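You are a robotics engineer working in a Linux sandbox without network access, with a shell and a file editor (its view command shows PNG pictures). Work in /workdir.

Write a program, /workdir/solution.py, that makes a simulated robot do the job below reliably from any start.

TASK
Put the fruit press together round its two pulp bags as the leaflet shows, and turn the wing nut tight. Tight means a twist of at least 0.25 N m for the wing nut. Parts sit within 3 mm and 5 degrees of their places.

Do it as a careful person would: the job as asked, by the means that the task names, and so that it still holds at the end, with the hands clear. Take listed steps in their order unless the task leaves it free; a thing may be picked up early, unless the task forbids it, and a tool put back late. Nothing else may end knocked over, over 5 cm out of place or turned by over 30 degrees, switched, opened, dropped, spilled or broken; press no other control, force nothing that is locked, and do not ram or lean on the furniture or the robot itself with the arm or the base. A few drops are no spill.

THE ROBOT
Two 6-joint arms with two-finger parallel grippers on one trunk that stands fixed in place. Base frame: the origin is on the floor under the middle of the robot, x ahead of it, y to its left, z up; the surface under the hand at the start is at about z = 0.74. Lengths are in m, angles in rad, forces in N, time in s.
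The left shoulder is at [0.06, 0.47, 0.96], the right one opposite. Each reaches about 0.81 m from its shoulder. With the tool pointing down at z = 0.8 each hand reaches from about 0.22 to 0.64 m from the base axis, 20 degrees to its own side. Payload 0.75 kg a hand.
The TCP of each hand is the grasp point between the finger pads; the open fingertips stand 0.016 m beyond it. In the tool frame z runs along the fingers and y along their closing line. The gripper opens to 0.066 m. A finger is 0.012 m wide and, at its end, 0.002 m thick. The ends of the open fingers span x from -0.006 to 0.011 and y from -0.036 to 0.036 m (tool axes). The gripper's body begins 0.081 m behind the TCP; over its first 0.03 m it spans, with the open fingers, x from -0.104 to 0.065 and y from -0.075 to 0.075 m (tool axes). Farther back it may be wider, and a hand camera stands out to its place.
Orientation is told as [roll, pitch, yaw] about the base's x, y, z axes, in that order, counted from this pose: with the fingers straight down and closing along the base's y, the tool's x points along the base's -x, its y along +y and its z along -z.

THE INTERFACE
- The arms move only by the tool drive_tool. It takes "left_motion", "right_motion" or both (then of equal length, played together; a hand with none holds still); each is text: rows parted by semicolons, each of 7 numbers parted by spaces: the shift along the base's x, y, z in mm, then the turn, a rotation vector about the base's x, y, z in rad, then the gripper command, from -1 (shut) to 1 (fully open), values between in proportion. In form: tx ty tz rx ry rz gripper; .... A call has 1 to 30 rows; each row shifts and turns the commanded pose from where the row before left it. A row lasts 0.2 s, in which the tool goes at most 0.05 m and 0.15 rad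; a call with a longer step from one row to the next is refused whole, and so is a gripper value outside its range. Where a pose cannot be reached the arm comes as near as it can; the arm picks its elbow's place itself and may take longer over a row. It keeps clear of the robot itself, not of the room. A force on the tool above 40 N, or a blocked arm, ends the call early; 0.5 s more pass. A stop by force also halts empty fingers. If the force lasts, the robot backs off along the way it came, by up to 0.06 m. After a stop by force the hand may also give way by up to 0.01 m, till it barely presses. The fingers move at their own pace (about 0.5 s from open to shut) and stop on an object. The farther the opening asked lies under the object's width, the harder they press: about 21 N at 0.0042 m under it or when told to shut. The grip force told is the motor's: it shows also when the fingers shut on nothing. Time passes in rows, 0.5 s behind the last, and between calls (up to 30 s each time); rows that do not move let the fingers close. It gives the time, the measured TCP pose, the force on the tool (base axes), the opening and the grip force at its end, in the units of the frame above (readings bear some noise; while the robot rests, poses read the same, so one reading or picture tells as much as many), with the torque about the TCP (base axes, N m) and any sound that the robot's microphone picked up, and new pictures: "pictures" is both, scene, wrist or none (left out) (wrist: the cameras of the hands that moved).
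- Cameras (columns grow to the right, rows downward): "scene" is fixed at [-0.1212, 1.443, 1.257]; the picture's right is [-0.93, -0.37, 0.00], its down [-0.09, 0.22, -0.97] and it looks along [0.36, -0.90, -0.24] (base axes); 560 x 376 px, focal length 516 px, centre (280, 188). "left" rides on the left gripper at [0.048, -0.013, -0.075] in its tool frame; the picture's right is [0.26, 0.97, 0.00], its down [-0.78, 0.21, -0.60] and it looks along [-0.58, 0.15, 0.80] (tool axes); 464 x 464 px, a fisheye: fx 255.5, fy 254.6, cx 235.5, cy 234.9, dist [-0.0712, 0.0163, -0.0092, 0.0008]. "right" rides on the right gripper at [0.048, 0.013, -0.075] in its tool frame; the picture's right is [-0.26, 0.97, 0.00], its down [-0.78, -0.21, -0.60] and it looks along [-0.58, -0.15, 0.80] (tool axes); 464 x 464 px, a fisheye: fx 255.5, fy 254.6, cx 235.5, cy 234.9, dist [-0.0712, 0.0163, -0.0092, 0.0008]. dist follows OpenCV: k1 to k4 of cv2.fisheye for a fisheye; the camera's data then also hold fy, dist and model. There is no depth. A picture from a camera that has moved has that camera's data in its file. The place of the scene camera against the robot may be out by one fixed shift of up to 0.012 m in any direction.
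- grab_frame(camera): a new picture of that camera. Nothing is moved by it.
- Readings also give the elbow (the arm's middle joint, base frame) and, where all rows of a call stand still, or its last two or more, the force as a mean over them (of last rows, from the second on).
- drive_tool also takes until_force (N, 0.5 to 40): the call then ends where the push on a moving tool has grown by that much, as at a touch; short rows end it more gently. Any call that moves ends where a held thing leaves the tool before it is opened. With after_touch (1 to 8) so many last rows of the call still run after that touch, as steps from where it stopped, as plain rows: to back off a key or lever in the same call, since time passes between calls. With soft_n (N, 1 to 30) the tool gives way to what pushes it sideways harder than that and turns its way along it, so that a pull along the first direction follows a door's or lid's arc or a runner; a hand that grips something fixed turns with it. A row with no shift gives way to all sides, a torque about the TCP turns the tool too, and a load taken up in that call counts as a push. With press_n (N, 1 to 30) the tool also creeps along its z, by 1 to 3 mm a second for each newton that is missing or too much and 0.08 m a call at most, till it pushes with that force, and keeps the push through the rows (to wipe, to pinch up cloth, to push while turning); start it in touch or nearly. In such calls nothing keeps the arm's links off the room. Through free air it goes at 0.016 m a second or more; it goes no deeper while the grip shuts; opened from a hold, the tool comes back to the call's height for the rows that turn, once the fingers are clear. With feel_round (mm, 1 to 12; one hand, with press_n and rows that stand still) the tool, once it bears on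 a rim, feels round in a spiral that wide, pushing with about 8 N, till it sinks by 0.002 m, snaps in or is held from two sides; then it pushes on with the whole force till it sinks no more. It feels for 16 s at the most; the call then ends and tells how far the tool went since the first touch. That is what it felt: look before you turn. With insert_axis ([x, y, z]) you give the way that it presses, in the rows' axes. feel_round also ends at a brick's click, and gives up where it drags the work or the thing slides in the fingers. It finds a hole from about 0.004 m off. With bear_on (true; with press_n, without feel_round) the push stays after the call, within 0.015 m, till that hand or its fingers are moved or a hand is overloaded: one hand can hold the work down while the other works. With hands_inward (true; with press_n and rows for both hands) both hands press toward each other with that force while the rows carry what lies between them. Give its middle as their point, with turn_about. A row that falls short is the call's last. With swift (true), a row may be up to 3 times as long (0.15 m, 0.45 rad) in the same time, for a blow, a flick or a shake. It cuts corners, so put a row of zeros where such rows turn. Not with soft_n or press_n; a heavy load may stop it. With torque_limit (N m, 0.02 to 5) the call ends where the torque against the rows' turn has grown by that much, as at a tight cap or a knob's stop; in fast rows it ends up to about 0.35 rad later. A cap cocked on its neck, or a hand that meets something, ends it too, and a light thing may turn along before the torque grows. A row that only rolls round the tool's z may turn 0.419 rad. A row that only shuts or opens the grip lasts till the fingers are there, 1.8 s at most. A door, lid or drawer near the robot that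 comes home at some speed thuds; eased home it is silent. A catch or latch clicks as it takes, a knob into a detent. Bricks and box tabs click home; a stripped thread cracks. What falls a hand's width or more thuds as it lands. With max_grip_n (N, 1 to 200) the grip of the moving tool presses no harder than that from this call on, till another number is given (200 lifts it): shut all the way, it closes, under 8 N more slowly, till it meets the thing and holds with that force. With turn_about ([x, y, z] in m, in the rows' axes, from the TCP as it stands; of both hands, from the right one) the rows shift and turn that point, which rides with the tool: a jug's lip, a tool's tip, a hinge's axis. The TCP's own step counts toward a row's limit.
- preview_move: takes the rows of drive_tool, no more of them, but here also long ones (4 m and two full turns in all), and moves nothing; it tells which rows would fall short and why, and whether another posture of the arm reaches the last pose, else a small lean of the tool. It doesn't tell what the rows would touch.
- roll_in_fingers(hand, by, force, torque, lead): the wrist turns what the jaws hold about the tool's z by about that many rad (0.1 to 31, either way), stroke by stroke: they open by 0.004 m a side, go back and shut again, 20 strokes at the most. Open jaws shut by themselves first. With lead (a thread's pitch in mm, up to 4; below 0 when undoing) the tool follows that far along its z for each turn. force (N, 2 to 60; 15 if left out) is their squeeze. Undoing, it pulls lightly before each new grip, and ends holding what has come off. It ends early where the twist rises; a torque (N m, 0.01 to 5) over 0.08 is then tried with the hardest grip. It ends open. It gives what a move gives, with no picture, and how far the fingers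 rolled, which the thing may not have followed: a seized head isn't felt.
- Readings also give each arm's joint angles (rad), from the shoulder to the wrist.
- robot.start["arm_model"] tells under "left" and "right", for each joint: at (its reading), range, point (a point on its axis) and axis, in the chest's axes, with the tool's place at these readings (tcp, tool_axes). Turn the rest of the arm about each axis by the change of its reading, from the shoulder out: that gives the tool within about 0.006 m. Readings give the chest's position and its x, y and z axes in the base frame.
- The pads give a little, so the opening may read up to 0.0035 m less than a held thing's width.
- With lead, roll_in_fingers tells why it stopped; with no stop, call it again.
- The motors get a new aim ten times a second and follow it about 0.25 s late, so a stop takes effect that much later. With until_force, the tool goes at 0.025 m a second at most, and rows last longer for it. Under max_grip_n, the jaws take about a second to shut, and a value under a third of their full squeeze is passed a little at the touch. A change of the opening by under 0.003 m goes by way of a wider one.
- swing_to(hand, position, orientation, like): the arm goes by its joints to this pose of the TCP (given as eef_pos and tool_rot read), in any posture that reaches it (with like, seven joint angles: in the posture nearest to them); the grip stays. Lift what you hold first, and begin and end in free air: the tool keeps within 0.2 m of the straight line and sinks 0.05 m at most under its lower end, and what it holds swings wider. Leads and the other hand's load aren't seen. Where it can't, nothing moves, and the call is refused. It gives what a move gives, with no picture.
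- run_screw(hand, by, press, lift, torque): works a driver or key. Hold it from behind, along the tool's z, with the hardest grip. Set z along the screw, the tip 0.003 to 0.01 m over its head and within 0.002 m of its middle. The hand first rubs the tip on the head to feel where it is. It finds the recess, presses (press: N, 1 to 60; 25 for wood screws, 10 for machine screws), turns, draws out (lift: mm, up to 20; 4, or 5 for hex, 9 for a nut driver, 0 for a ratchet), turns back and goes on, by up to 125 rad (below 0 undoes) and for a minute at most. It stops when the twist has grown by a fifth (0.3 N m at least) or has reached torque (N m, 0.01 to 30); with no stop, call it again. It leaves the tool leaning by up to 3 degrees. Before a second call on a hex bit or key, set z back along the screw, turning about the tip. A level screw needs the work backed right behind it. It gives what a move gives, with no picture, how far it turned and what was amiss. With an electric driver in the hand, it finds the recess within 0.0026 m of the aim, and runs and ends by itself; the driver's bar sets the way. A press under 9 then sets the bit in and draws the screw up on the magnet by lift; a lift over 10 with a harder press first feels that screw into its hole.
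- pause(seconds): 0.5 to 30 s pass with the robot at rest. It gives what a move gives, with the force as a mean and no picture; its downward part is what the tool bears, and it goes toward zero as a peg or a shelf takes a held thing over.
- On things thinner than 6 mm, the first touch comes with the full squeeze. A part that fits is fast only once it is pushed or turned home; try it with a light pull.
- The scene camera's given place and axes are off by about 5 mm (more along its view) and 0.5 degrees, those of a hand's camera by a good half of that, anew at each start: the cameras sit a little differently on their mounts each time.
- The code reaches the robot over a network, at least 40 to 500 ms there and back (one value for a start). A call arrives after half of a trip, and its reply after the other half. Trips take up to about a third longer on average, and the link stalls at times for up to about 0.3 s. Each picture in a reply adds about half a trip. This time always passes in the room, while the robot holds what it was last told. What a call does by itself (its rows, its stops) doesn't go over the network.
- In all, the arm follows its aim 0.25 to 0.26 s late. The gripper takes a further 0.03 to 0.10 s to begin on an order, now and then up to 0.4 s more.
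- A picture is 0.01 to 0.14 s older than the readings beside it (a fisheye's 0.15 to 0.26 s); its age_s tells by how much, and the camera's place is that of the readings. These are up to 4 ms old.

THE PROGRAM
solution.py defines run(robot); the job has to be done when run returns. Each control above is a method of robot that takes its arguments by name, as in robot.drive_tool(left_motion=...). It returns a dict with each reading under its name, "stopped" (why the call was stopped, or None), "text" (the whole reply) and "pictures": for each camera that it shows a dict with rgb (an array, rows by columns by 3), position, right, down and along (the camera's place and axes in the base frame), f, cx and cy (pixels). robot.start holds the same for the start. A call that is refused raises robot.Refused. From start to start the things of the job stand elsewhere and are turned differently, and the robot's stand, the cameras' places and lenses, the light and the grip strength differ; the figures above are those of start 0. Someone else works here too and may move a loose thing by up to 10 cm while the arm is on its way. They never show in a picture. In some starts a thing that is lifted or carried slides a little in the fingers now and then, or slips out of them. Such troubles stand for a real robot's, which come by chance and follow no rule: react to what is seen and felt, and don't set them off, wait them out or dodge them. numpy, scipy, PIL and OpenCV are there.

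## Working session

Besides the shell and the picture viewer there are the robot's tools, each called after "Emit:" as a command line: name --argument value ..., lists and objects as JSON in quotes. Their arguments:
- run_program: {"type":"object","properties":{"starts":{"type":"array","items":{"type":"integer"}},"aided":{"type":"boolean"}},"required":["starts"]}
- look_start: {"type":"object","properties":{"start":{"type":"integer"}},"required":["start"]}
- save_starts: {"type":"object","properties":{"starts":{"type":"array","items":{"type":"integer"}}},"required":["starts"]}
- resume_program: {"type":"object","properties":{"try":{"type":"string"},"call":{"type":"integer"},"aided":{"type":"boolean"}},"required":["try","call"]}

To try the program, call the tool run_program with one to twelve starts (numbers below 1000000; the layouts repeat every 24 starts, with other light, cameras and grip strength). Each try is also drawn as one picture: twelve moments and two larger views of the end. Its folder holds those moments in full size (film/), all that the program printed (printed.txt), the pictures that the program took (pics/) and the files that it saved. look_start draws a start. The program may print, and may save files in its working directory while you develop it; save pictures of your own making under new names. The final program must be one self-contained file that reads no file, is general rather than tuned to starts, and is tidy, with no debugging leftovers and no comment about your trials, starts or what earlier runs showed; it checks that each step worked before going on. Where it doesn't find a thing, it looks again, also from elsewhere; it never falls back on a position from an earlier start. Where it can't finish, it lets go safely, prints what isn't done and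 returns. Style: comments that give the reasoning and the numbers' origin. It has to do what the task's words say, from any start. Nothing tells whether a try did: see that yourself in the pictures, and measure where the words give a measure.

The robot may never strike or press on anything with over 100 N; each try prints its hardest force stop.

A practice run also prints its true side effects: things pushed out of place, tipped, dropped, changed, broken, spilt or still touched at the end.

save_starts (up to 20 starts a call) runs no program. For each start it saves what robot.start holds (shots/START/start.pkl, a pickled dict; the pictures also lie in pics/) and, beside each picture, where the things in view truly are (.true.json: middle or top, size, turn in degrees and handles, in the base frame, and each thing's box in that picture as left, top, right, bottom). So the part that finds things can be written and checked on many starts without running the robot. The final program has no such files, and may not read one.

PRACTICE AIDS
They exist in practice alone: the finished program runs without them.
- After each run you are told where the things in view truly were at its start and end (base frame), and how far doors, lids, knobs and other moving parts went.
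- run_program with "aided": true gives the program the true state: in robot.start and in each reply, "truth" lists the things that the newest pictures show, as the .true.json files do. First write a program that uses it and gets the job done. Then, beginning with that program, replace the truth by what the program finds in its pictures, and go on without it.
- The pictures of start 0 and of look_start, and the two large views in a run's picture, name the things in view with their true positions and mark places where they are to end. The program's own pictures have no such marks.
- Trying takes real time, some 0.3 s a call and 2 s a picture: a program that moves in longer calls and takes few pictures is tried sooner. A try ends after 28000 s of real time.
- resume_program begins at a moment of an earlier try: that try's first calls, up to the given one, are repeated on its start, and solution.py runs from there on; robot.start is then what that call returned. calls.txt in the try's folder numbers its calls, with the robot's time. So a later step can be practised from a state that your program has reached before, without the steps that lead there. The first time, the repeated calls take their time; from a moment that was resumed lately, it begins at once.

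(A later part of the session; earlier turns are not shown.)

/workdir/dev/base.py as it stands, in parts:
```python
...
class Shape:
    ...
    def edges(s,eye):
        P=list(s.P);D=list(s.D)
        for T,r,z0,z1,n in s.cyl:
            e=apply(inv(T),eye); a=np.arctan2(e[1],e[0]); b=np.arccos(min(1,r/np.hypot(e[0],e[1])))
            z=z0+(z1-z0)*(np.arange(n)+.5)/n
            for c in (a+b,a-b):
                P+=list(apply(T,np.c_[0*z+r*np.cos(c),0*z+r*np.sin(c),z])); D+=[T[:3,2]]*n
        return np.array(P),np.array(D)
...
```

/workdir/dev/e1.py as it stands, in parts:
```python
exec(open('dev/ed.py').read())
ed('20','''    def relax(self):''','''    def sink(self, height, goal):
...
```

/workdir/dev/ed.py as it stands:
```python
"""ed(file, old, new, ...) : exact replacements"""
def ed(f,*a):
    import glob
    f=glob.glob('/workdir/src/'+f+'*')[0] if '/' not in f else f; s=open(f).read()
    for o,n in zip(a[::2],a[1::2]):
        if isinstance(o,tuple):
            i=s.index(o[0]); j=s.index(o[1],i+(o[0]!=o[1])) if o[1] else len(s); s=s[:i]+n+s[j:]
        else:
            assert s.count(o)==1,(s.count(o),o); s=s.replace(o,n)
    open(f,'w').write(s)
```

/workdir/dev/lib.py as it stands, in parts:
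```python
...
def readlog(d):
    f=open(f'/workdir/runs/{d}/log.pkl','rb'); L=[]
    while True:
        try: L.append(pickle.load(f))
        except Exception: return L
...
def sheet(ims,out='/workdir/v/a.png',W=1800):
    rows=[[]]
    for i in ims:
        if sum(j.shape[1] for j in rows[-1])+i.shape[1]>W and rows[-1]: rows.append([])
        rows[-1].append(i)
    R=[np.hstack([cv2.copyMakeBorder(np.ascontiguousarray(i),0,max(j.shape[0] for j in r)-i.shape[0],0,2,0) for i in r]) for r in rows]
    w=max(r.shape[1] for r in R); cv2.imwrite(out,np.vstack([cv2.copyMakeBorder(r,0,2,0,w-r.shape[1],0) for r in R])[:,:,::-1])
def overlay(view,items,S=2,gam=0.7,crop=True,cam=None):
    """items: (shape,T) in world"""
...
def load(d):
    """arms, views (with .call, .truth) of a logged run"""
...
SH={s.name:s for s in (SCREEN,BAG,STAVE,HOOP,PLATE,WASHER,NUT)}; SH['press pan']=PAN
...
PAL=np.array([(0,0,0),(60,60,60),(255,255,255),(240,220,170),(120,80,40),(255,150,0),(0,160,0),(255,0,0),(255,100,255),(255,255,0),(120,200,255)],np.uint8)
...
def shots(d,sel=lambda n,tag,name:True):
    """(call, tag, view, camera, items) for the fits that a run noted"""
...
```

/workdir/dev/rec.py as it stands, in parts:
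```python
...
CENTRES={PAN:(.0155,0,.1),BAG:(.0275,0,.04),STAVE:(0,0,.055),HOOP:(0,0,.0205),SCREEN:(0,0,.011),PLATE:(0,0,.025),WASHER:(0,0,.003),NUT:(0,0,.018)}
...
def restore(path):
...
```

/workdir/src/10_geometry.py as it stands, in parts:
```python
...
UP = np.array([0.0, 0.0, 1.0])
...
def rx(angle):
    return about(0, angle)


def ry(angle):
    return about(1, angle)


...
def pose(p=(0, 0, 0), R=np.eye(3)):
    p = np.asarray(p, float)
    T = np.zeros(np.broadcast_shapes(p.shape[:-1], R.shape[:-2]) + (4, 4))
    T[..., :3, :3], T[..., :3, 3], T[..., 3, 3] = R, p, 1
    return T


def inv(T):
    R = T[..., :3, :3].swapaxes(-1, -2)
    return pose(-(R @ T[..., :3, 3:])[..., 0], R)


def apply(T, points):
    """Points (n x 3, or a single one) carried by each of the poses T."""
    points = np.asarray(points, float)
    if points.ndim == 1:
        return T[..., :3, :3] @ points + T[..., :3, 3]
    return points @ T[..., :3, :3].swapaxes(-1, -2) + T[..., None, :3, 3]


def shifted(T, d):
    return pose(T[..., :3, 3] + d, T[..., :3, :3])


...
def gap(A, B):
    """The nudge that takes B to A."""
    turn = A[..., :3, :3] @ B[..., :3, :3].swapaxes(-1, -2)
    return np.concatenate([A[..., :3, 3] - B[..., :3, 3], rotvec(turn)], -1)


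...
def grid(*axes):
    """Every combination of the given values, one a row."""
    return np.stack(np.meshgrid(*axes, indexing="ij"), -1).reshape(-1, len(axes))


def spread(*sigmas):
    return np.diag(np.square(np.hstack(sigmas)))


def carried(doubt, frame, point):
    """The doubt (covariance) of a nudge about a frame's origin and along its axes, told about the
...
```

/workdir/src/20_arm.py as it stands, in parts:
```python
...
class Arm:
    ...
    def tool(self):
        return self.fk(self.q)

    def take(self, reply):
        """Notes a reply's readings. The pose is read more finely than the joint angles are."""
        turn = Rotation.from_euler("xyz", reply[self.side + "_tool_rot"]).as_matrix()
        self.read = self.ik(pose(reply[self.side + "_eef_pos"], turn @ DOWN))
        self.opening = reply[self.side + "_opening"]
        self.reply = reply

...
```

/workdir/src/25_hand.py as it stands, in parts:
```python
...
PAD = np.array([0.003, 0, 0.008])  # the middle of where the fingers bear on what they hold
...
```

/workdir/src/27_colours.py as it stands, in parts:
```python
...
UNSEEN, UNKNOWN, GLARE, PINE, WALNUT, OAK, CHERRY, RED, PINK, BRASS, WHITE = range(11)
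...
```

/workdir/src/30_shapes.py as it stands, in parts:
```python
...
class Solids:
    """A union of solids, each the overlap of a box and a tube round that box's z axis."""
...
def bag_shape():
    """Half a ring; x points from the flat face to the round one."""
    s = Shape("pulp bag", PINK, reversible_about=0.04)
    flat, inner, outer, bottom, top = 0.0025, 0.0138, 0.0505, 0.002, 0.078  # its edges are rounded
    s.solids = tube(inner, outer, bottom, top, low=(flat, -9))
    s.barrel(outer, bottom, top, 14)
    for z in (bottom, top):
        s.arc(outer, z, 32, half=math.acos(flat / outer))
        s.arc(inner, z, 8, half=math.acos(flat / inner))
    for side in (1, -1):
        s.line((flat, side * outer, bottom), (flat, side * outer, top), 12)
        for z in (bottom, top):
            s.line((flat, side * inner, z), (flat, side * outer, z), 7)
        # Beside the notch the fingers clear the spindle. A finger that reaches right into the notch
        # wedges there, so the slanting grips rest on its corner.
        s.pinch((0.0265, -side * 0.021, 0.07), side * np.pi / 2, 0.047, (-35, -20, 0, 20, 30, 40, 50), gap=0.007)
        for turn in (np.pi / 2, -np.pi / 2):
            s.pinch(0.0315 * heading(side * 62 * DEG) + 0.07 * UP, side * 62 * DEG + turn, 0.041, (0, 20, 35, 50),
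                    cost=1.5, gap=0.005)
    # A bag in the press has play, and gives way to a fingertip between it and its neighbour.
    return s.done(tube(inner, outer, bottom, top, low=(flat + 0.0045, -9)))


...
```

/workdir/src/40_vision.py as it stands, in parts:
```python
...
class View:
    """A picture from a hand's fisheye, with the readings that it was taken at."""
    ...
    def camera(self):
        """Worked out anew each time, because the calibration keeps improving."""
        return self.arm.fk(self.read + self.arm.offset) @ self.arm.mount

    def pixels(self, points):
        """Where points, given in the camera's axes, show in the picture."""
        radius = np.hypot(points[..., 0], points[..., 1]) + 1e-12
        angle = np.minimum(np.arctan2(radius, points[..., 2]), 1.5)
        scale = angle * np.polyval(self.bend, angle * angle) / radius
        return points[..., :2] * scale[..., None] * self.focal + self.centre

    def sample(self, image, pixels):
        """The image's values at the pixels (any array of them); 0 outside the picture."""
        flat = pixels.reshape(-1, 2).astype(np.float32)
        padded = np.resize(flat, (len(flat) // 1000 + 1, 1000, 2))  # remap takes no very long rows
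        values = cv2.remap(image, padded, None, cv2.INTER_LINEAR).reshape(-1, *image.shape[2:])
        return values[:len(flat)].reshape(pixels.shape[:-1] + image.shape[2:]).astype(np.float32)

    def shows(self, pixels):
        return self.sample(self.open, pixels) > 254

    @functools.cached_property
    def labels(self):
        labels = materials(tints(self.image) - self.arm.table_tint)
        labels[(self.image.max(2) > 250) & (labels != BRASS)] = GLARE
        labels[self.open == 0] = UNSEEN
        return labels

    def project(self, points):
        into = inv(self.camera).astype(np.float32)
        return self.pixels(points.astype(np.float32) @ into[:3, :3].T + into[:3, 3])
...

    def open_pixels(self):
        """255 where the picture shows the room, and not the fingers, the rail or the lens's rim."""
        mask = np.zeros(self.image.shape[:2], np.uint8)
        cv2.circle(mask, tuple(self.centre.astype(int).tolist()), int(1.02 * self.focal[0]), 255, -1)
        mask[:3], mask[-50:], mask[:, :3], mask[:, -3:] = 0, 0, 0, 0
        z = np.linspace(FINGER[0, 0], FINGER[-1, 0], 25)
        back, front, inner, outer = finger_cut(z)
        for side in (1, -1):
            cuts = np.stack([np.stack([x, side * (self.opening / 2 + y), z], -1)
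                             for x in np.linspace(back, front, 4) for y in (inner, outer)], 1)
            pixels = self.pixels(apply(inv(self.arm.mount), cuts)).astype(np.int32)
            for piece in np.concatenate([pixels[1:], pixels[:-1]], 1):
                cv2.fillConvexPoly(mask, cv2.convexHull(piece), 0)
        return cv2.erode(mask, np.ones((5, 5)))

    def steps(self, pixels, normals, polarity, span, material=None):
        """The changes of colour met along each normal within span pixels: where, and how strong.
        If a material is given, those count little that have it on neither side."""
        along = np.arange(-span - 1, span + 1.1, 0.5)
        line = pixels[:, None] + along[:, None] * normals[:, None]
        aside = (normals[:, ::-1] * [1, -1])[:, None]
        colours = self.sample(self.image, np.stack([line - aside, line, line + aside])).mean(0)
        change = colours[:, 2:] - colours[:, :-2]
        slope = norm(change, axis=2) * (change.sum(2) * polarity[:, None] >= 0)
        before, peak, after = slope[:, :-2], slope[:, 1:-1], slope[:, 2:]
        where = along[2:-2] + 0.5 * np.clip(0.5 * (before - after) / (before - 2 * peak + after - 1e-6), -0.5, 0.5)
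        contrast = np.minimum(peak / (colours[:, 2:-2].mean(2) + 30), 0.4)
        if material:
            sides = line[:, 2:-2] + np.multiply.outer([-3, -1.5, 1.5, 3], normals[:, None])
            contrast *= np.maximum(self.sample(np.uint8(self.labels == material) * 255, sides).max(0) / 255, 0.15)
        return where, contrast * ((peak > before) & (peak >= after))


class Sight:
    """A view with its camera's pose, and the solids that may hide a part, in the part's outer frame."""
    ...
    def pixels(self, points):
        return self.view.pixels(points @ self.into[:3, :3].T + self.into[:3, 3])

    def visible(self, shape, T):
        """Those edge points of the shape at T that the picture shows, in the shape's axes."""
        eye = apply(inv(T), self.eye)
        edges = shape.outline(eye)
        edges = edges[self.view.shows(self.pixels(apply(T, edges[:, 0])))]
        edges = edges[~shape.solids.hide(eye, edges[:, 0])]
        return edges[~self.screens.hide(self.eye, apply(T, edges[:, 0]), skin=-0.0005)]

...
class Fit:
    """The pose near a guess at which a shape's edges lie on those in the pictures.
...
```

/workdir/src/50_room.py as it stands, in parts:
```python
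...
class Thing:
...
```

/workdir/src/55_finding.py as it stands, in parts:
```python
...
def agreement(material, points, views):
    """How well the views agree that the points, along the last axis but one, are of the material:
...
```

View /workdir/v/a.png

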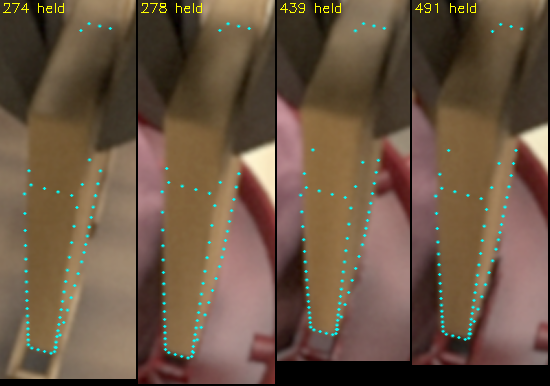

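```bash
cd /workdir && cat dev/lv.py; cat > dev/t3.py <<'E'
"""in-hand test bed: collects (view, load, truth) from logs by replaying them"""
exec(open('/workdir/dev/lib.py').read())
out=[]
for d in sys.argv[1:]:
    L=readlog(d); states=sorted(int(f.split('_')[-1][:-4]) for f in glob.glob(f'/workdir/runs/{d}/state_*.pkl'))
    S=shots(d,lambda n,tag,name:tag in('pick','held'))
    job=None; cur=None; base=None
    for n,tag,v,cam,items in S:
        st=max(s for s in states if s<=n)
        if st!=cur: job=restore(f'/workdir/runs/{d}/state_{st}.pkl'); cur=st
        arm=job.room.arms[v.arm.side=='right']; sh,T=items[0]
        tt=None
        for k in range(n,n-6,-1):
            c=[t for t in L[k][2].get('truth') or [] if t['name']==sh.name]
            if c: tt=min(c,key=lambda t:norm(t['centre']-apply(T,CENTRES[sh]))); break
        if tt is None: continue
        err=tt['centre']-apply(T,CENTRES[sh]); tool=cam@inv(v.arm.mount)
        if tag=='pick': base=err; Tp=T; first=True; continue
        if first:
            k=n-2
            while 'left_eef_pos' not in L[k][2]: k-=1
            arm.take(L[k][2]); held=inv(arm.tool)@Tp; first=False; held[1,3]=(inv(tool)@T)[1,3]
        k=n
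        while not L[k][2].get('pictures'): k-=1
        true=apply(inv(tool),tt['centre']-base)
        slid=(true-apply(held,CENTRES[sh]))*1e3; e=(true-apply(inv(tool)@T,CENTRES[sh]))*1e3
        out.append(dict(run=d,n=n,name=sh.name,side=arm.side,pic=L[k][2]['pictures'][arm.side],mount=v.arm.mount,opening=v.arm.opening,tool=tool,held=held,true=true,tilt=tt['tilt'],tint=arm.table_tint))
        print(d[-7:],n,sh.name[-6:],'slid',slid.round(1),'err',e.round(1),'tilt',tt['tilt'],'*'*int(norm(e)>4))
pickle.dump(out,open('/workdir/dev/held.pkl','wb'))
E
python dev/t3.py 019_start2 019_start14 019_start17 019_start20 | awk '{printf "%s  |  ", $0; if (NR%2==0) print ""}' | sed 's/  */ /g' | cut -c1-200
```

```text
"""lv.py run calls...: pictures with their label maps"""
exec(open('/workdir/dev/lib.py').read())
d,*calls=sys.argv[1:]; ims=[]
st=sorted(glob.glob(f'/workdir/runs/{d}/state_*.pkl'),key=os.path.getmtime)[-1]; job=restore(st); TT={a.side:a.table_tint for a in job.room.arms}; print(TT)
for n,tag,v,cam,items in shots(d,lambda n,tag,name:str(n) in calls):
    v.arm.table_tint=TT[v.arm.side]; sh,T=items[0]
    u=v.pixels(apply(inv(cam)@T,sh.body)); t=tints(v.sample(v.image,u[v.shows(u)]))-v.arm.table_tint; print(n,np.percentile(t,[10,50,90],axis=0).round(2).tolist())
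    ims+=[overlay(v,items,1,1,False,cam),np.ascontiguousarray(PAL[v.labels][::-1,::-1])]
sheet(ims,W=1900)
_start2 78 lp bag slid [0.2 0.6 0.2] err [0.4 0.3 1. ] tilt 1 | _start2 80 lp bag slid [-0.3 -0.1 -0.2] err [-0.2 -0.2 0.7] tilt 0 | 
_start2 114 screen slid [-0.3 -0.3 -0.3] err [-0.1 -0.3 0.7] tilt 0 | _start2 117 screen slid [-1.6 1.8 1.5] err [-1.5 1.6 2.4] tilt 1 | 
_start2 141 lp bag slid [-0.9 0.3 -0.3] err [-1. 0.3 0.1] tilt 1 | _start2 144 lp bag slid [-0.3 -0.6 -0.4] err [-0.2 -0.8 0.1] tilt 2 | 
_start2 165 lp bag slid [ 0.5 -0.6 -0.2] err [ 0.7 -0.6 0.3] tilt 0 | _start2 168 lp bag slid [ 0.6 0.9 -0.9] err [ 0.5 1. -0.2] tilt 1 | 
_start2 176 lp bag slid [ 0.8 0.6 -0.1] err [0.2 0.7 0.5] tilt 2 | _start2 198 stave slid [ 0.7 0. -0.9] err [ 2.3 0.5 -1. ] tilt 0 | 
_start2 201 stave slid [-0.1 -1.3 -0.6] err [ 1.1 -0.5 -0.5] tilt 1 | _start2 220 stave slid [ 0.2 -0.7 0.2] err [ 0.7 -0.1 0.2] tilt 1 | 
_start2 223 stave slid [ 0.7 -1.8 -0.2] err [ 1.1 -1.2 -0.4] tilt 0 | _start2 243 stave slid [-0.2 -0.1 -0.7] err [-0. 0.2 -0.4] tilt 1 | 
_start2 246 stave slid [-1.1 1.2 -0.4] err [-0.3 1.7 -0.2] tilt 0 | _start2 265 stave slid [-0.6 0.2 -0.1] err [-0.7 0.3 -0.5] tilt 0 | 
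_start2 268 stave slid [-0.8 0.7 -0.1] err [-0.2 0.7 -0.7] tilt 0 | _start2 290 stave slid [-0.3 -0.7 -0.3] err [ 0.9 -0.3 -1.8] tilt 0 | 
_start2 293 stave slid [ 0.3 -0.5 -0. ] err [ 2. -0.1 -1.3] tilt 1 | _start2 315 stave slid [ 0.3 -1.1 -0. ] err [ 1.6 -0.6 -0.9] tilt 0 | 
_start2 319 stave slid [-3. 1.1 0.2] err [-1.9 2. -0.9] tilt 1 | _start2 342 stave slid [-0. -0.5 0.1] err [ 0.2 -0.4 0.1] tilt 0 | 
_start2 346 stave slid [-0.4 0.8 -0.4] err [-0.1 0.9 -0.9] tilt 1 | _start2 368 stave slid [ 0.6 -0.7 0.5] err [ 1. -0.5 0.4] tilt 1 | 
_start2 372 stave slid [-0.1 -0.1 0.1] err [ 0.3 0.2 -0.1] tilt 0 | _start2 396 t hoop slid [-0.2 -2.5 -1.1] err [-0.1 -1.5 2.1] tilt 1 | 
_start2 399 t hoop slid [ 3.3 -3.5 0. ] err [ 4.9 -1. 3. ] tilt 9 * | _start2 413 t hoop slid [ 1.8 -3.9 -0.7] err [ 3.1 -1.1 0.6] tilt 3 | 
_start2 423 t hoop slid [ 2.2 -3.7 -0. ] err [ 3.4 -0.9 0.6] tilt 2 | _start2 433 t hoop slid [ 1.8 -3.6 0.1] err [ 2.8 -0.8 0.5] tilt 1 | 
_start2 452 plate slid [ 0.1 0.4 -0.2] err [-0.1 0.4 0.6] tilt 10 | _start2 455 plate slid [ 4.2 3.4 -0.6] err [4. 3.3 0.3] tilt 1 * | 
start14 88 washer slid [-0.4 -0. 0.4] err [-0.5 -0. 3.8] tilt 0 | start14 91 washer slid [-1.9 -3. -2. ] err [-1.7 -3. 1. ] tilt 3 | 
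start14 129 screen slid [-0.7 -0.3 0.8] err [-0.3 -0.3 1.2] tilt 0 | start14 132 screen slid [0.2 0.6 0.6] err [0.5 0.8 1.1] tilt 0 | 
start14 167 lp bag slid [-0.4 -0.5 0.1] err [-0.1 -0.3 0.7] tilt 1 | start14 170 lp bag slid [ 0.6 -0.6 0.7] err [ 0.7 -0.4 1.8] tilt 1 | 
start14 191 lp bag slid [-0.1 1.5 -0.6] err [-0.2 0.7 -0.2] tilt 10 | start14 194 lp bag slid [ 2.6 -1.4 1. ] err [ 1.7 -2.2 1.6] tilt 2 | 
start14 205 lp bag slid [ 3.5 -0.4 1.9] err [ 2.2 -1.3 2.6] tilt 2 | start14 213 lp bag slid [ 3.2 -0.8 1.5] err [ 1.7 -1.7 2.3] tilt 2 | 
start14 233 stave slid [ 0.1 -0.5 0.4] err [ 0.9 -0.1 0.6] tilt 1 | start14 236 stave slid [ 0.6 -3.1 1.2] err [ 0.9 -2.6 1.7] tilt 1 | 
start14 256 stave slid [ 0.4 -1. 0.3] err [ 1. -0.7 -0.9] tilt 0 | start14 260 stave slid [ 2.6 -3.1 0.5] err [ 2.9 -2.8 -0.2] tilt 0 * | 
start14 281 stave slid [ 0.2 0.8 -0.9] err [-1. 0.8 -0.8] tilt 1 | start14 285 stave slid [ 2.2 -1.9 1.5] err [-27. -2.4 8. ] tilt 1 * | 
start14 305 stave slid [ 0.3 -1.3 -0.1] err [ 0.9 -0.8 0.3] tilt 1 | start14 308 stave slid [ 3.1 -2.9 2.4] err [ 3.5 -2.5 -2. ] tilt 0 * | 
start14 331 stave slid [-0. -0.4 0.2] err [ 0.2 -0.4 -0.8] tilt 1 | start14 334 stave slid [ 0.7 -1.6 0.9] err [ 2.7 -2.3 -1.7] tilt 1 | 
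start14 359 stave slid [0.1 0.3 0.2] err [-0.3 0.5 -0. ] tilt 1 | start14 363 stave slid [2. 0.4 1.8] err [1.2 0.7 1.8] tilt 1 | 
start14 383 stave slid [ 0.6 -1.4 -0. ] err [ 0.6 -1.1 -1.2] tilt 0 | start14 387 stave slid [2.7 0.1 1.4] err [2.6 0.3 0.1] tilt 1 | 
start14 411 stave slid [ 0.6 -0.5 0. ] err [ 0.7 0.2 -0.9] tilt 1 | start14 415 stave slid [ 3.5 -2.6 1.8] err [ 3.5 -1.8 1.1] tilt 1 * | 
start14 474 t hoop slid [-0.3 -3.9 -0.4] err [ 3.4 -1.5 12.8] tilt 1 * | start14 477 t hoop slid [ 0.5 -4.8 0.8] err [ 0.3 -0.4 1.8] tilt 1 | 
start14 500 plate slid [0.2 0.3 0.1] err [0.1 0.3 0.8] tilt 10 | start14 503 plate slid [0.6 0.3 1.9] err [0.4 0.3 2.8] tilt 1 | 
start14 516 plate slid [0.3 0.8 1.2] err [0.1 0.8 2. ] tilt 1 | start14 530 plate slid [-0.4 0.9 1.4] err [-0.6 0.9 2.2] tilt 1 | 
start17 105 screen slid [ 0.2 -0.4 0.2] err [ 0.4 -0.4 0.2] tilt 0 | start17 108 screen slid [3. 0.5 1.1] err [3. 0.4 1.1] tilt 0 | 
start17 131 lp bag slid [-0.6 0.3 0.8] err [0.3 0.2 1.3] tilt 1 | start17 135 lp bag slid [-0.6 -2.7 -1.8] err [-0.1 -2.9 -0.7] tilt 1 | 
start17 146 lp bag slid [ 0. -3.1 -1.1] err [ 0.5 -3.4 0.1] tilt 1 | start17 153 lp bag slid [-0.1 -3.1 -1.9] err [ 0.3 -3.5 -1. ] tilt 1 | 
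start17 171 lp bag slid [ 0.1 -1. -0.4] err [ 0.1 -0.6 0.4] tilt 1 | start17 176 lp bag slid [-0.1 -5.8 0.3] err [-0.3 -5.4 1.9] tilt 2 * | 
start17 189 lp bag slid [-0.3 -5.4 0.5] err [-0.8 -5. 2.1] tilt 2 * | start17 197 lp bag slid [-0.3 -5.6 0. ] err [-0.8 -5.2 1.6] tilt 1 * | 
start17 220 stave slid [ 0.3 0. -0.2] err [ 0.1 0.2 -0.1] tilt 0 | start17 224 stave slid [ 3.8 -2.1 -2.7] err [ 3.3 -1.8 -2.4] tilt 0 * | 
start17 247 stave slid [-0.9 -1.1 0.7] err [-2. -0.6 0.7] tilt 0 | start17 251 stave slid [ 0. 0.5 -1.6] err [-0.9 1.1 -1.2] tilt 0 | 
start17 274 stave slid [ 0.3 -1.4 -0.3] err [ -1.7 -0.6 -13.8] tilt 1 * | start17 278 stave slid [ 2.8 -6. -1.7] err [ 1. -5.1 -14.4] tilt 3 * | 
start17 291 stave slid [ 4.9 -6.3 -3.2] err [ 0.7 -4.8 -15.2] tilt 6 * | start17 300 stave slid [ 7.2 -5.3 -3.6] err [ -1. -3.9 -14.9] tilt 8 * | 
start17 302 stave slid [ 7.2 -6.3 -3.9] err [ -0.8 -4.8 -14.6] tilt 4 * | start17 329 stave slid [-0.4 -0.1 -0.4] err [-0.1 -0. -0.7] tilt 0 | 
start17 333 stave slid [ 0.3 0.3 -1.8] err [ 0.6 0.7 -2.1] tilt 1 | start17 354 stave slid [-0.5 -1.2 0.1] err [-0.2 -0.6 0.5] tilt 1 | 
start17 357 stave slid [ 0.6 -2.6 -1.2] err [ 0.7 -2. -0.8] tilt 0 | start17 380 stave slid [0.4 1.1 0. ] err [0.4 0.7 2. ] tilt 0 | 
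start17 383 stave slid [ 3.4 0.5 -2.4] err [ 3.4 0. -0.4] tilt 1 | start17 408 stave slid [-0.2 0.9 -0. ] err [-1.5 0.8 2.3] tilt 0 | 
start17 412 stave slid [ 3.6 -0.6 -2.9] err [ 1.9 -0.8 -0.4] tilt 1 | start17 435 stave slid [ 0.4 -0.1 -0.2] err [ -0.1 0. -11.9] tilt 0 * | 
start17 439 stave slid [-0.4 -4.6 -1. ] err [ -1. -4.8 -19.2] tilt 2 * | start17 464 stave slid [-0.3 -0.2 -0. ] err [-0.8 0. 0.9] tilt 0 | 
start17 467 stave slid [ 2.6 0.2 -1.2] err [ -0.3 0.6 -13.8] tilt 1 * | start17 487 stave slid [-0.3 -0.5 0. ] err [-2.3 0. -9.1] tilt 0 * | 
start17 491 stave slid [ 2.9 -4. -2.4] err [ 0.3 -3.7 -19. ] tilt 2 * | start17 517 t hoop slid [ 0.4 -1. 0.4] err [-0.4 -0.9 -0.2] tilt 1 | 
start17 520 t hoop slid [ 1.3 -0.8 4. ] err [0. 0.4 1.6] tilt 1 | start17 529 t hoop slid [ 0. -1. 4.6] err [0.3 0.4 2.2] tilt 12 | 
start17 531 t hoop slid [-1.3 -1.2 4.5] err [-1. -0. 2.] tilt 2 | start17 542 t hoop slid [-2.2 -1. 3.4] err [-0.3 0.3 0.7] tilt 11 | 
start17 544 t hoop slid [-2.5 -0.2 3.7] err [-0.8 0.9 1.2] tilt 2 | start17 553 t hoop slid [-3.5 -0.2 3.7] err [-0.8 1.2 0.3] tilt 11 | 
start17 555 t hoop slid [-4.2 -0.3 4.4] err [-1. 1. 0.8] tilt 3 | start17 577 plate slid [-0.6 -0.8 -0.1] err [-0.3 -0.7 -0.2] tilt 0 | 
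start17 580 plate slid [-0.6 0.5 2.9] err [-0.5 0.3 3. ] tilt 1 | start20 106 screen slid [-0.6 -0.7 -0.1] err [-0.4 -0.8 0.4] tilt 0 | 
start20 109 screen slid [-0.2 0.7 0.7] err [-0.2 0.7 1.4] tilt 1 | start20 133 lp bag slid [-0.1 -0.6 -0.4] err [ 0.4 -0.6 -0. ] tilt 1 | 
start20 136 lp bag slid [ 1.9 -0.6 0.2] err [ 2.2 -0.5 0.8] tilt 1 | start20 155 lp bag slid [-0. -0.3 0.1] err [ 0.8 -0.2 0.1] tilt 1 | 
start20 160 lp bag slid [-0.3 3.5 1.4] err [0.3 3.6 1.8] tilt 1 * | start20 171 lp bag slid [-0.1 2.5 0.8] err [0.5 2.5 1.1] tilt 1 | 
start20 178 lp bag slid [-0.6 3.7 1.4] err [-0.2 3.8 1.8] tilt 1 * | start20 186 lp bag slid [-0.7 3. 1. ] err [-0.3 2.9 1.2] tilt 1 | 
start20 195 lp bag slid [-0.5 2.7 1. ] err [0. 2.6 1.3] tilt 1 | start20 217 stave slid [ 0.3 -1.3 -0.8] err [ 0.5 -0.7 -2. ] tilt 0 | 
start20 221 stave slid [ 1.9 -1.5 1.1] err [ 2. -1. 0.2] tilt 0 | start20 246 stave slid [-1. 0.2 -0. ] err [-0.7 0.2 1.5] tilt 0 | 
start20 250 stave slid [-0.8 1. -0.3] err [-0.4 1.2 0.8] tilt 0 | start20 273 stave slid [-1. 0.7 0.6] err [-0.7 0.6 -0. ] tilt 0 | 
start20 277 stave slid [0.7 1.3 1.4] err [1. 1.3 0.7] tilt 0 | start20 300 stave slid [-0.3 0.8 0.6] err [-0.3 0.5 1.5] tilt 1 | 
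start20 304 stave slid [ 0.5 1.3 -0.4] err [0.7 1.3 0.4] tilt 0 | start20 325 stave slid [ 0.4 -1.5 -0.4] err [ 1.2 -0.7 -2.9] tilt 0 | 
start20 328 stave slid [ 1.8 -1.9 0.8] err [ 2.5 -1. -2.1] tilt 1 | start20 353 stave slid [-0.5 0.2 -0.4] err [-0. 0.1 -0.9] tilt 1 | 
start20 356 stave slid [3.1 0.9 5. ] err [1.3 0.6 0.4] tilt 2 | start20 364 stave slid [4. 1.4 4.4] err [1.7 1. 0.1] tilt 1 | 
start20 387 stave slid [0. 1. 0.5] err [ 0.5 1.1 -1.3] tilt 1 | start20 391 stave slid [0.2 2.2 1.6] err [ 0.6 2.2 -0.2] tilt 0 | 
start20 401 stave slid [-0.4 2.9 1.8] err [ 0.6 2.9 -0.3] tilt 0 | start20 424 stave slid [0.1 1.1 1.5] err [-1. 0.5 -1.1] tilt 1 | 
start20 428 stave slid [2.3 0.7 1.7] err [ -0.1 -0.3 -13.1] tilt 0 * | start20 448 stave slid [-0.7 -2.7 -0.1] err [-0.5 -1.7 -2.6] tilt 0 | 
start20 451 stave slid [0.5 0.1 1.1] err [ 0.8 1.2 -1.6] tilt 0 | start20 471 stave slid [-0.3 -0.8 -0.4] err [ -1.5 -0.6 -12.2] tilt 0 * | 
start20 475 stave slid [ 1.3 -0.5 1.1] err [ 1.1 -0.4 -10.6] tilt 1 * | start20 498 t hoop slid [-0.4 -1.5 1.2] err [-0.9 -1.1 -0. ] tilt 2 | 
start20 501 t hoop slid [0.1 1.1 2.7] err [-0.4 1.3 1.5] tilt 1 | start20 524 plate slid [-0.6 0.5 -0.5] err [-0.5 0.6 0.2] tilt 0 | 
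start20 527 plate slid [ 1. -0.1 0.3] err [0.7 0. 0.8] tilt 0 | start20 553 washer slid [ 0.1 0.1 -0.1] err [-0.1 0.1 2.3] tilt 0 | 
start20 556 washer slid [1. 0.3 1.7] err [-0. 0.4 3.1] tilt 1 | start20 591 washer slid [ 1.2 -0. 1.2] err [0.1 0. 2.2] tilt 0 | 
```

```bash
cd /workdir && cat > dev/t4.py <<'E'
exec(open('/workdir/dev/lib.py').read())
H=pickle.load(open('/workdir/dev/held.pkl','rb'))
class FA:
    def __init__(s,h): s.read=np.zeros(6); s.offset=0; s.opening=h['opening']; s.mount=h['mount']; s.side=h['side']; s.table_tint=h['tint']; s.tool=h['tool']
    def fk(s,q): return s.tool
def case(h):
    a=FA(h); v=View(a,h['pic']); sh=SH[h['name']]; t=Thing(sh,h['tool']@h['held']); a.load=(t,h['held']); return v,t
if __name__=='__main__':
    ims=[]
    for h in H:
        if (h['run'][-2:],h['n']) in [('17',274),('17',439),('17',467),('14',285),('20',428),('20',471),('14',474),('17',220)]:
            v,t=case(h); s=Sight(v,v.camera,Solids()); u=s.pixels(apply(t.T,s.visible(t.shape,t.T)[:,0])); lo=np.maximum(u.min(0)-30,0).astype(int); hi=(u.max(0)+30).astype(int)
            a=overlay(v,[(t.shape,t.T)],2,.7,False)[::-1,::-1][2*lo[1]:2*hi[1],2*lo[0]:2*hi[0]][::-1,::-1]
            b=cv2.resize(PAL[v.labels],None,fx=2,fy=2,interpolation=0)[2*lo[1]:2*hi[1],2*lo[0]:2*hi[0]][::-1,::-1]; ims+=[a,b]
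    sheet(ims,W=1900)
E
python dev/t4.py
```

```text
(no output)
```

View /workdir/v/a.png

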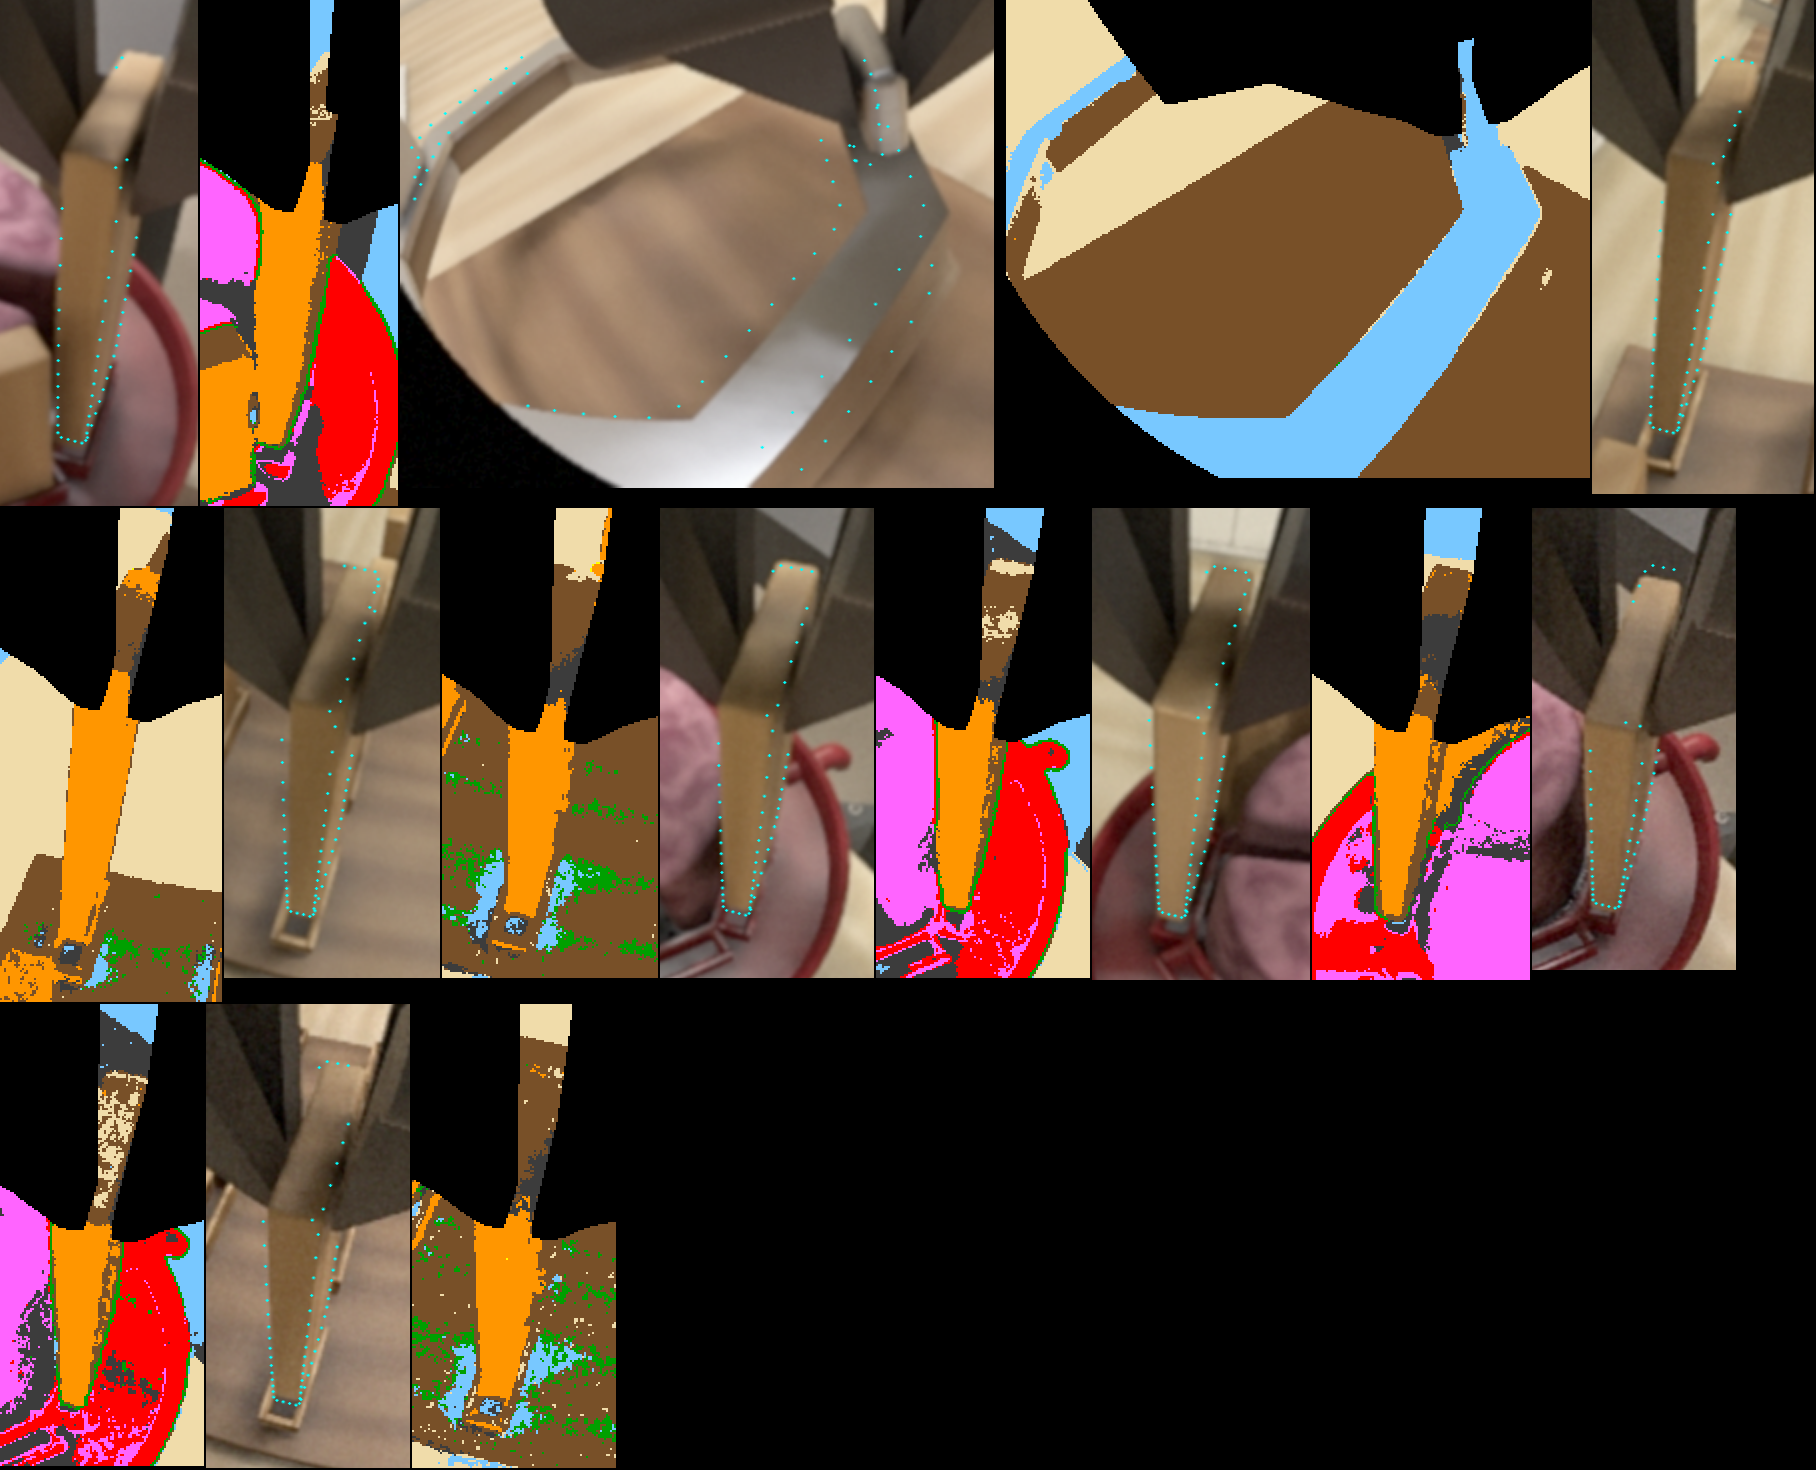

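```bash
cd /workdir && cat > /tmp/e.py <<'E'
exec(open('dev/ed.py').read())
ed('40',
'''    def shows(self, pixels):
        return self.sample(self.open, pixels) > 254
''','''    def shows(self, pixels, distance=1.0):
        """Whether the pixels show what lies that far from the camera."""
        return self.sample(self.open, pixels) > np.minimum(1000 * distance, 254)
''',
'labels[self.open == 0] = UNSEEN','labels[self.open < 255] = UNSEEN',
('    @functools.cached_property\n    def rays','    def open_pixels'),'',
'''        """255 where the picture shows the room, and not the fingers, the rail or the lens's rim."""''',
'''        """How far (mm) each pixel sees: 255 into the room, less at the fingers, 0 at the rail and the rim."""''',
'''        mask[:3], mask[-50:], mask[:, :3], mask[:, -3:] = 0, 0, 0, 0
''','''        mask[:3], mask[-50:], mask[:, :3], mask[:, -3:] = 0, 0, 0, 0
        depth = np.full_like(mask, 255)
''',
('        for side in (1, -1):\n            cuts','    def steps'),
'''        cuts = apply(inv(self.arm.mount), [np.stack([np.stack([x, side * (self.opening / 2 + y), z], -1) for x in
                                                     np.linspace(back, front, 4) for y in (inner, outer)], 1)
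                                           for side in (1, -1)])
        pieces = np.concatenate([cuts[:, 1:], cuts[:, :-1]], 2).reshape(-1, 16, 3)
        for piece in sorted(pieces, key=lambda piece: -norm(piece, axis=1).min()):
            cv2.fillConvexPoly(depth, cv2.convexHull(np.int32(self.pixels(piece))), 1000 * norm(piece, axis=1).min())
        return cv2.erode(np.minimum(mask, depth), np.ones((5, 5)))

''',
'''        edges = edges[self.view.shows(self.pixels(apply(T, edges[:, 0])))]''',
'''        edges = edges[self.view.shows(self.pixels(apply(T, edges[:, 0])), norm(edges[:, 0] - eye, axis=1))]''')
E
python /tmp/e.py; cat > dev/t5.py <<'E'
src=open('/workdir/dev/t4.py').read().split("if __name__")[0]; exec(src)
def hypotheses(view,play=1.0):
    thing,held=view.arm.load; tool,shape=view.arm.tool,copy.copy(thing.shape); shape.plain=GATE and shape.plain
    pad,sag=tool@pose(PAD),0.006+1.5*abs(apply(held,shape.middle)[1]); sights=[Sight(view,view.camera,Solids())]
    def fit_from(T,shift,turn,w=6):
        return Fit(shape,T,carried(spread(shift,0.0003,shift,min(sag,.04),turn,0.006),pad,T[:3,3]),sights,np.geomspace(w,.8,6))
    def turned(T,R): return pad@pose(R=R)@inv(pad)@T
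    nulls=[fit_from(turned(tool@held,rx(a)),.0007*play,.015*play) for a in ([0] if sag<.05 else [-.1,-.05,0,.05,.1])]
    null=max(nulls,key=lambda f:f.score); fits=[null]
    for sink,turn in grid((0,.005,.01),np.linspace(-.45,.45,7)): fits.append(fit_from(shifted(turned(null.T,ry(turn)),-sink*UP),.002,.06))
    return fits
GATE=int(sys.argv[1]); R=[]
rng=np.random.default_rng(1)
for h in H:
    if h['n']%3==1 and h['name']=='stave': continue
    for mode in (0,1):
        v,t=case(h); pad=h['tool']@pose(PAD); T0=t.T
        if mode:
            sl=rng.uniform(.003,.012); tu=rng.normal(0,.1)*rng.integers(2); g=-UP; g=g-(g@pad[:3,1])*pad[:3,1]
            T=shifted(pad@pose(R=ry(-tu))@inv(pad)@T0,-sl*g); v.arm.load=(t,inv(h['tool'])@T)
        fits=hypotheses(v)
        R.append(dict(key=(h['run'][-2:],h['n'],h['name']),mode=mode,score=np.array([f.score for f in fits]),count=np.array([f.count for f in fits]),
            err=np.array([gap(inv(h['tool'])@f.T,h['held']) for f in fits]),moved=np.array([gap(inv(pad)@f.T@inv(fits[0].T)@pad,np.eye(4)) for f in fits]),
            colour=np.array([agreement(t.shape.material,apply(f.T,t.shape.core),[v]) for f in fits]),halo=np.array([agreement(t.shape.material,apply(f.T,t.shape.halo),[v]) for f in fits])))
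pickle.dump(R,open('/workdir/dev/hyp%d.pkl'%GATE,'wb'))
E
time (python dev/t5.py 0 & python dev/t5.py 1; wait)
```

```text
real	0m50.384s
user	1m37.191s
sys	0m0.276s
```

```bash
cd /workdir && cat > dev/t6.py <<'E'
import pickle,numpy as np
np.set_printoptions(suppress=True,precision=1,linewidth=180)
for G in (0,1):
  R=pickle.load(open('/workdir/dev/hyp%d.pkl'%G,'rb'))
  for nm,f in dict(mean=lambda r:r['score'],sum=lambda r:(r['score']-.5)*r['count']/r['count'].mean(),sum3=lambda r:(r['score']-.3)*r['count']/r['count'].mean(),meanc=lambda r:r['score']+.3*r['colour']).items():
    for bonus in (.03,.08,.15):
        E={0:[],1:[]}
        for r in R:
            m=f(r).copy(); m[0]+=bonus; e=r['err'][m.argmax()]; E[r['mode']].append((np.linalg.norm(e[:3])*1e3,r['key']))
        print(G,nm,bonus,*['mode%d med %.1f >3: %d >6: %d /%d'%(k,np.median([e for e,_ in v]),sum(e>3 for e,_ in v),sum(e>6 for e,_ in v),len(v)) for k,v in E.items()],[k[1] for e,k in E[0] if e>4][:14])
E
python dev/t6.py
```

```text
0 mean 0.03 mode0 med 1.4 >3: 22 >6: 12 /118 mode1 med 1.7 >3: 31 >6: 16 /118 [201, 413, 423, 285, 308, 291, 300, 302, 529, 531, 542, 544, 553, 555]
0 mean 0.08 mode0 med 1.3 >3: 17 >6: 10 /118 mode1 med 1.8 >3: 38 >6: 19 /118 [201, 413, 423, 285, 291, 300, 302, 529, 542, 544, 553, 555, 356]
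0 mean 0.15 mode0 med 1.2 >3: 15 >6: 9 /118 mode1 med 2.3 >3: 50 >6: 30 /118 [201, 413, 285, 291, 300, 302, 529, 542, 544, 553, 555]
0 sum 0.03 mode0 med 1.4 >3: 23 >6: 13 /118 mode1 med 1.7 >3: 31 >6: 16 /118 [201, 413, 423, 433, 285, 308, 383, 291, 300, 302, 529, 531, 542, 544]
0 sum 0.08 mode0 med 1.3 >3: 18 >6: 11 /118 mode1 med 1.7 >3: 35 >6: 17 /118 [201, 413, 423, 433, 285, 291, 300, 302, 529, 542, 544, 553, 555, 356]
0 sum 0.15 mode0 med 1.2 >3: 15 >6: 8 /118 mode1 med 2.4 >3: 50 >6: 30 /118 [201, 413, 285, 291, 300, 302, 529, 542, 544, 553, 555]
0 sum3 0.03 mode0 med 1.4 >3: 24 >6: 16 /118 mode1 med 1.7 >3: 33 >6: 20 /118 [201, 246, 396, 413, 423, 433, 285, 383, 387, 291, 300, 302, 529, 531]
0 sum3 0.08 mode0 med 1.2 >3: 19 >6: 13 /118 mode1 med 1.7 >3: 35 >6: 20 /118 [201, 246, 413, 423, 433, 285, 291, 300, 302, 529, 542, 544, 553, 555]
0 sum3 0.15 mode0 med 1.2 >3: 16 >6: 9 /118 mode1 med 2.3 >3: 48 >6: 29 /118 [201, 413, 423, 285, 291, 300, 302, 529, 542, 544, 553, 555]
0 meanc 0.03 mode0 med 1.4 >3: 27 >6: 17 /118 mode1 med 1.7 >3: 33 >6: 18 /118 [201, 413, 423, 285, 308, 383, 387, 291, 300, 302, 354, 435, 529, 531]
0 meanc 0.08 mode0 med 1.3 >3: 21 >6: 14 /118 mode1 med 1.8 >3: 39 >6: 22 /118 [201, 413, 423, 285, 291, 300, 302, 354, 435, 529, 542, 544, 553, 555]
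0 meanc 0.15 mode0 med 1.2 >3: 16 >6: 10 /118 mode1 med 2.3 >3: 49 >6: 29 /118 [201, 413, 285, 291, 300, 302, 435, 529, 542, 544, 553, 555]
1 mean 0.03 mode0 med 1.3 >3: 26 >6: 16 /118 mode1 med 1.6 >3: 30 >6: 14 /118 [246, 413, 423, 308, 387, 291, 300, 302, 357, 435, 491, 529, 531, 542]
1 mean 0.08 mode0 med 1.1 >3: 19 >6: 12 /118 mode1 med 1.7 >3: 32 >6: 15 /118 [246, 413, 423, 308, 291, 300, 302, 529, 542, 544, 553, 555, 356, 401]
1 mean 0.15 mode0 med 1.1 >3: 12 >6: 7 /118 mode1 med 2.2 >3: 46 >6: 21 /118 [246, 413, 300, 302, 529, 542, 544, 553, 555]
1 sum 0.03 mode0 med 1.3 >3: 28 >6: 18 /118 mode1 med 1.6 >3: 28 >6: 13 /118 [246, 372, 413, 423, 433, 308, 387, 291, 300, 302, 357, 435, 529, 531]
1 sum 0.08 mode0 med 1.1 >3: 20 >6: 13 /118 mode1 med 1.7 >3: 31 >6: 14 /118 [246, 413, 423, 433, 308, 291, 300, 302, 529, 542, 544, 553, 555, 356]
1 sum 0.15 mode0 med 1.1 >3: 12 >6: 7 /118 mode1 med 2.1 >3: 44 >6: 19 /118 [246, 413, 300, 302, 529, 542, 544, 553, 555]
1 sum3 0.03 mode0 med 1.3 >3: 27 >6: 18 /118 mode1 med 1.6 >3: 29 >6: 16 /118 [246, 372, 396, 413, 423, 433, 308, 387, 291, 300, 302, 357, 529, 531]
1 sum3 0.08 mode0 med 1.1 >3: 19 >6: 13 /118 mode1 med 1.6 >3: 32 >6: 15 /118 [246, 413, 423, 433, 308, 291, 300, 302, 529, 542, 544, 553, 555, 356]
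1 sum3 0.15 mode0 med 1.1 >3: 13 >6: 8 /118 mode1 med 2.1 >3: 44 >6: 20 /118 [246, 413, 423, 300, 302, 529, 542, 544, 553, 555]
1 meanc 0.03 mode0 med 1.5 >3: 31 >6: 20 /118 mode1 med 1.6 >3: 31 >6: 14 /118 [246, 293, 413, 423, 308, 387, 278, 291, 300, 302, 357, 435, 491, 529]
1 meanc 0.08 mode0 med 1.2 >3: 23 >6: 17 /118 mode1 med 1.7 >3: 33 >6: 15 /118 [246, 293, 413, 423, 308, 387, 291, 300, 302, 357, 435, 529, 542, 544]
1 meanc 0.15 mode0 med 1.1 >3: 13 >6: 8 /118 mode1 med 2.1 >3: 46 >6: 21 /118 [246, 413, 300, 302, 529, 542, 544, 553, 555, 353]
```

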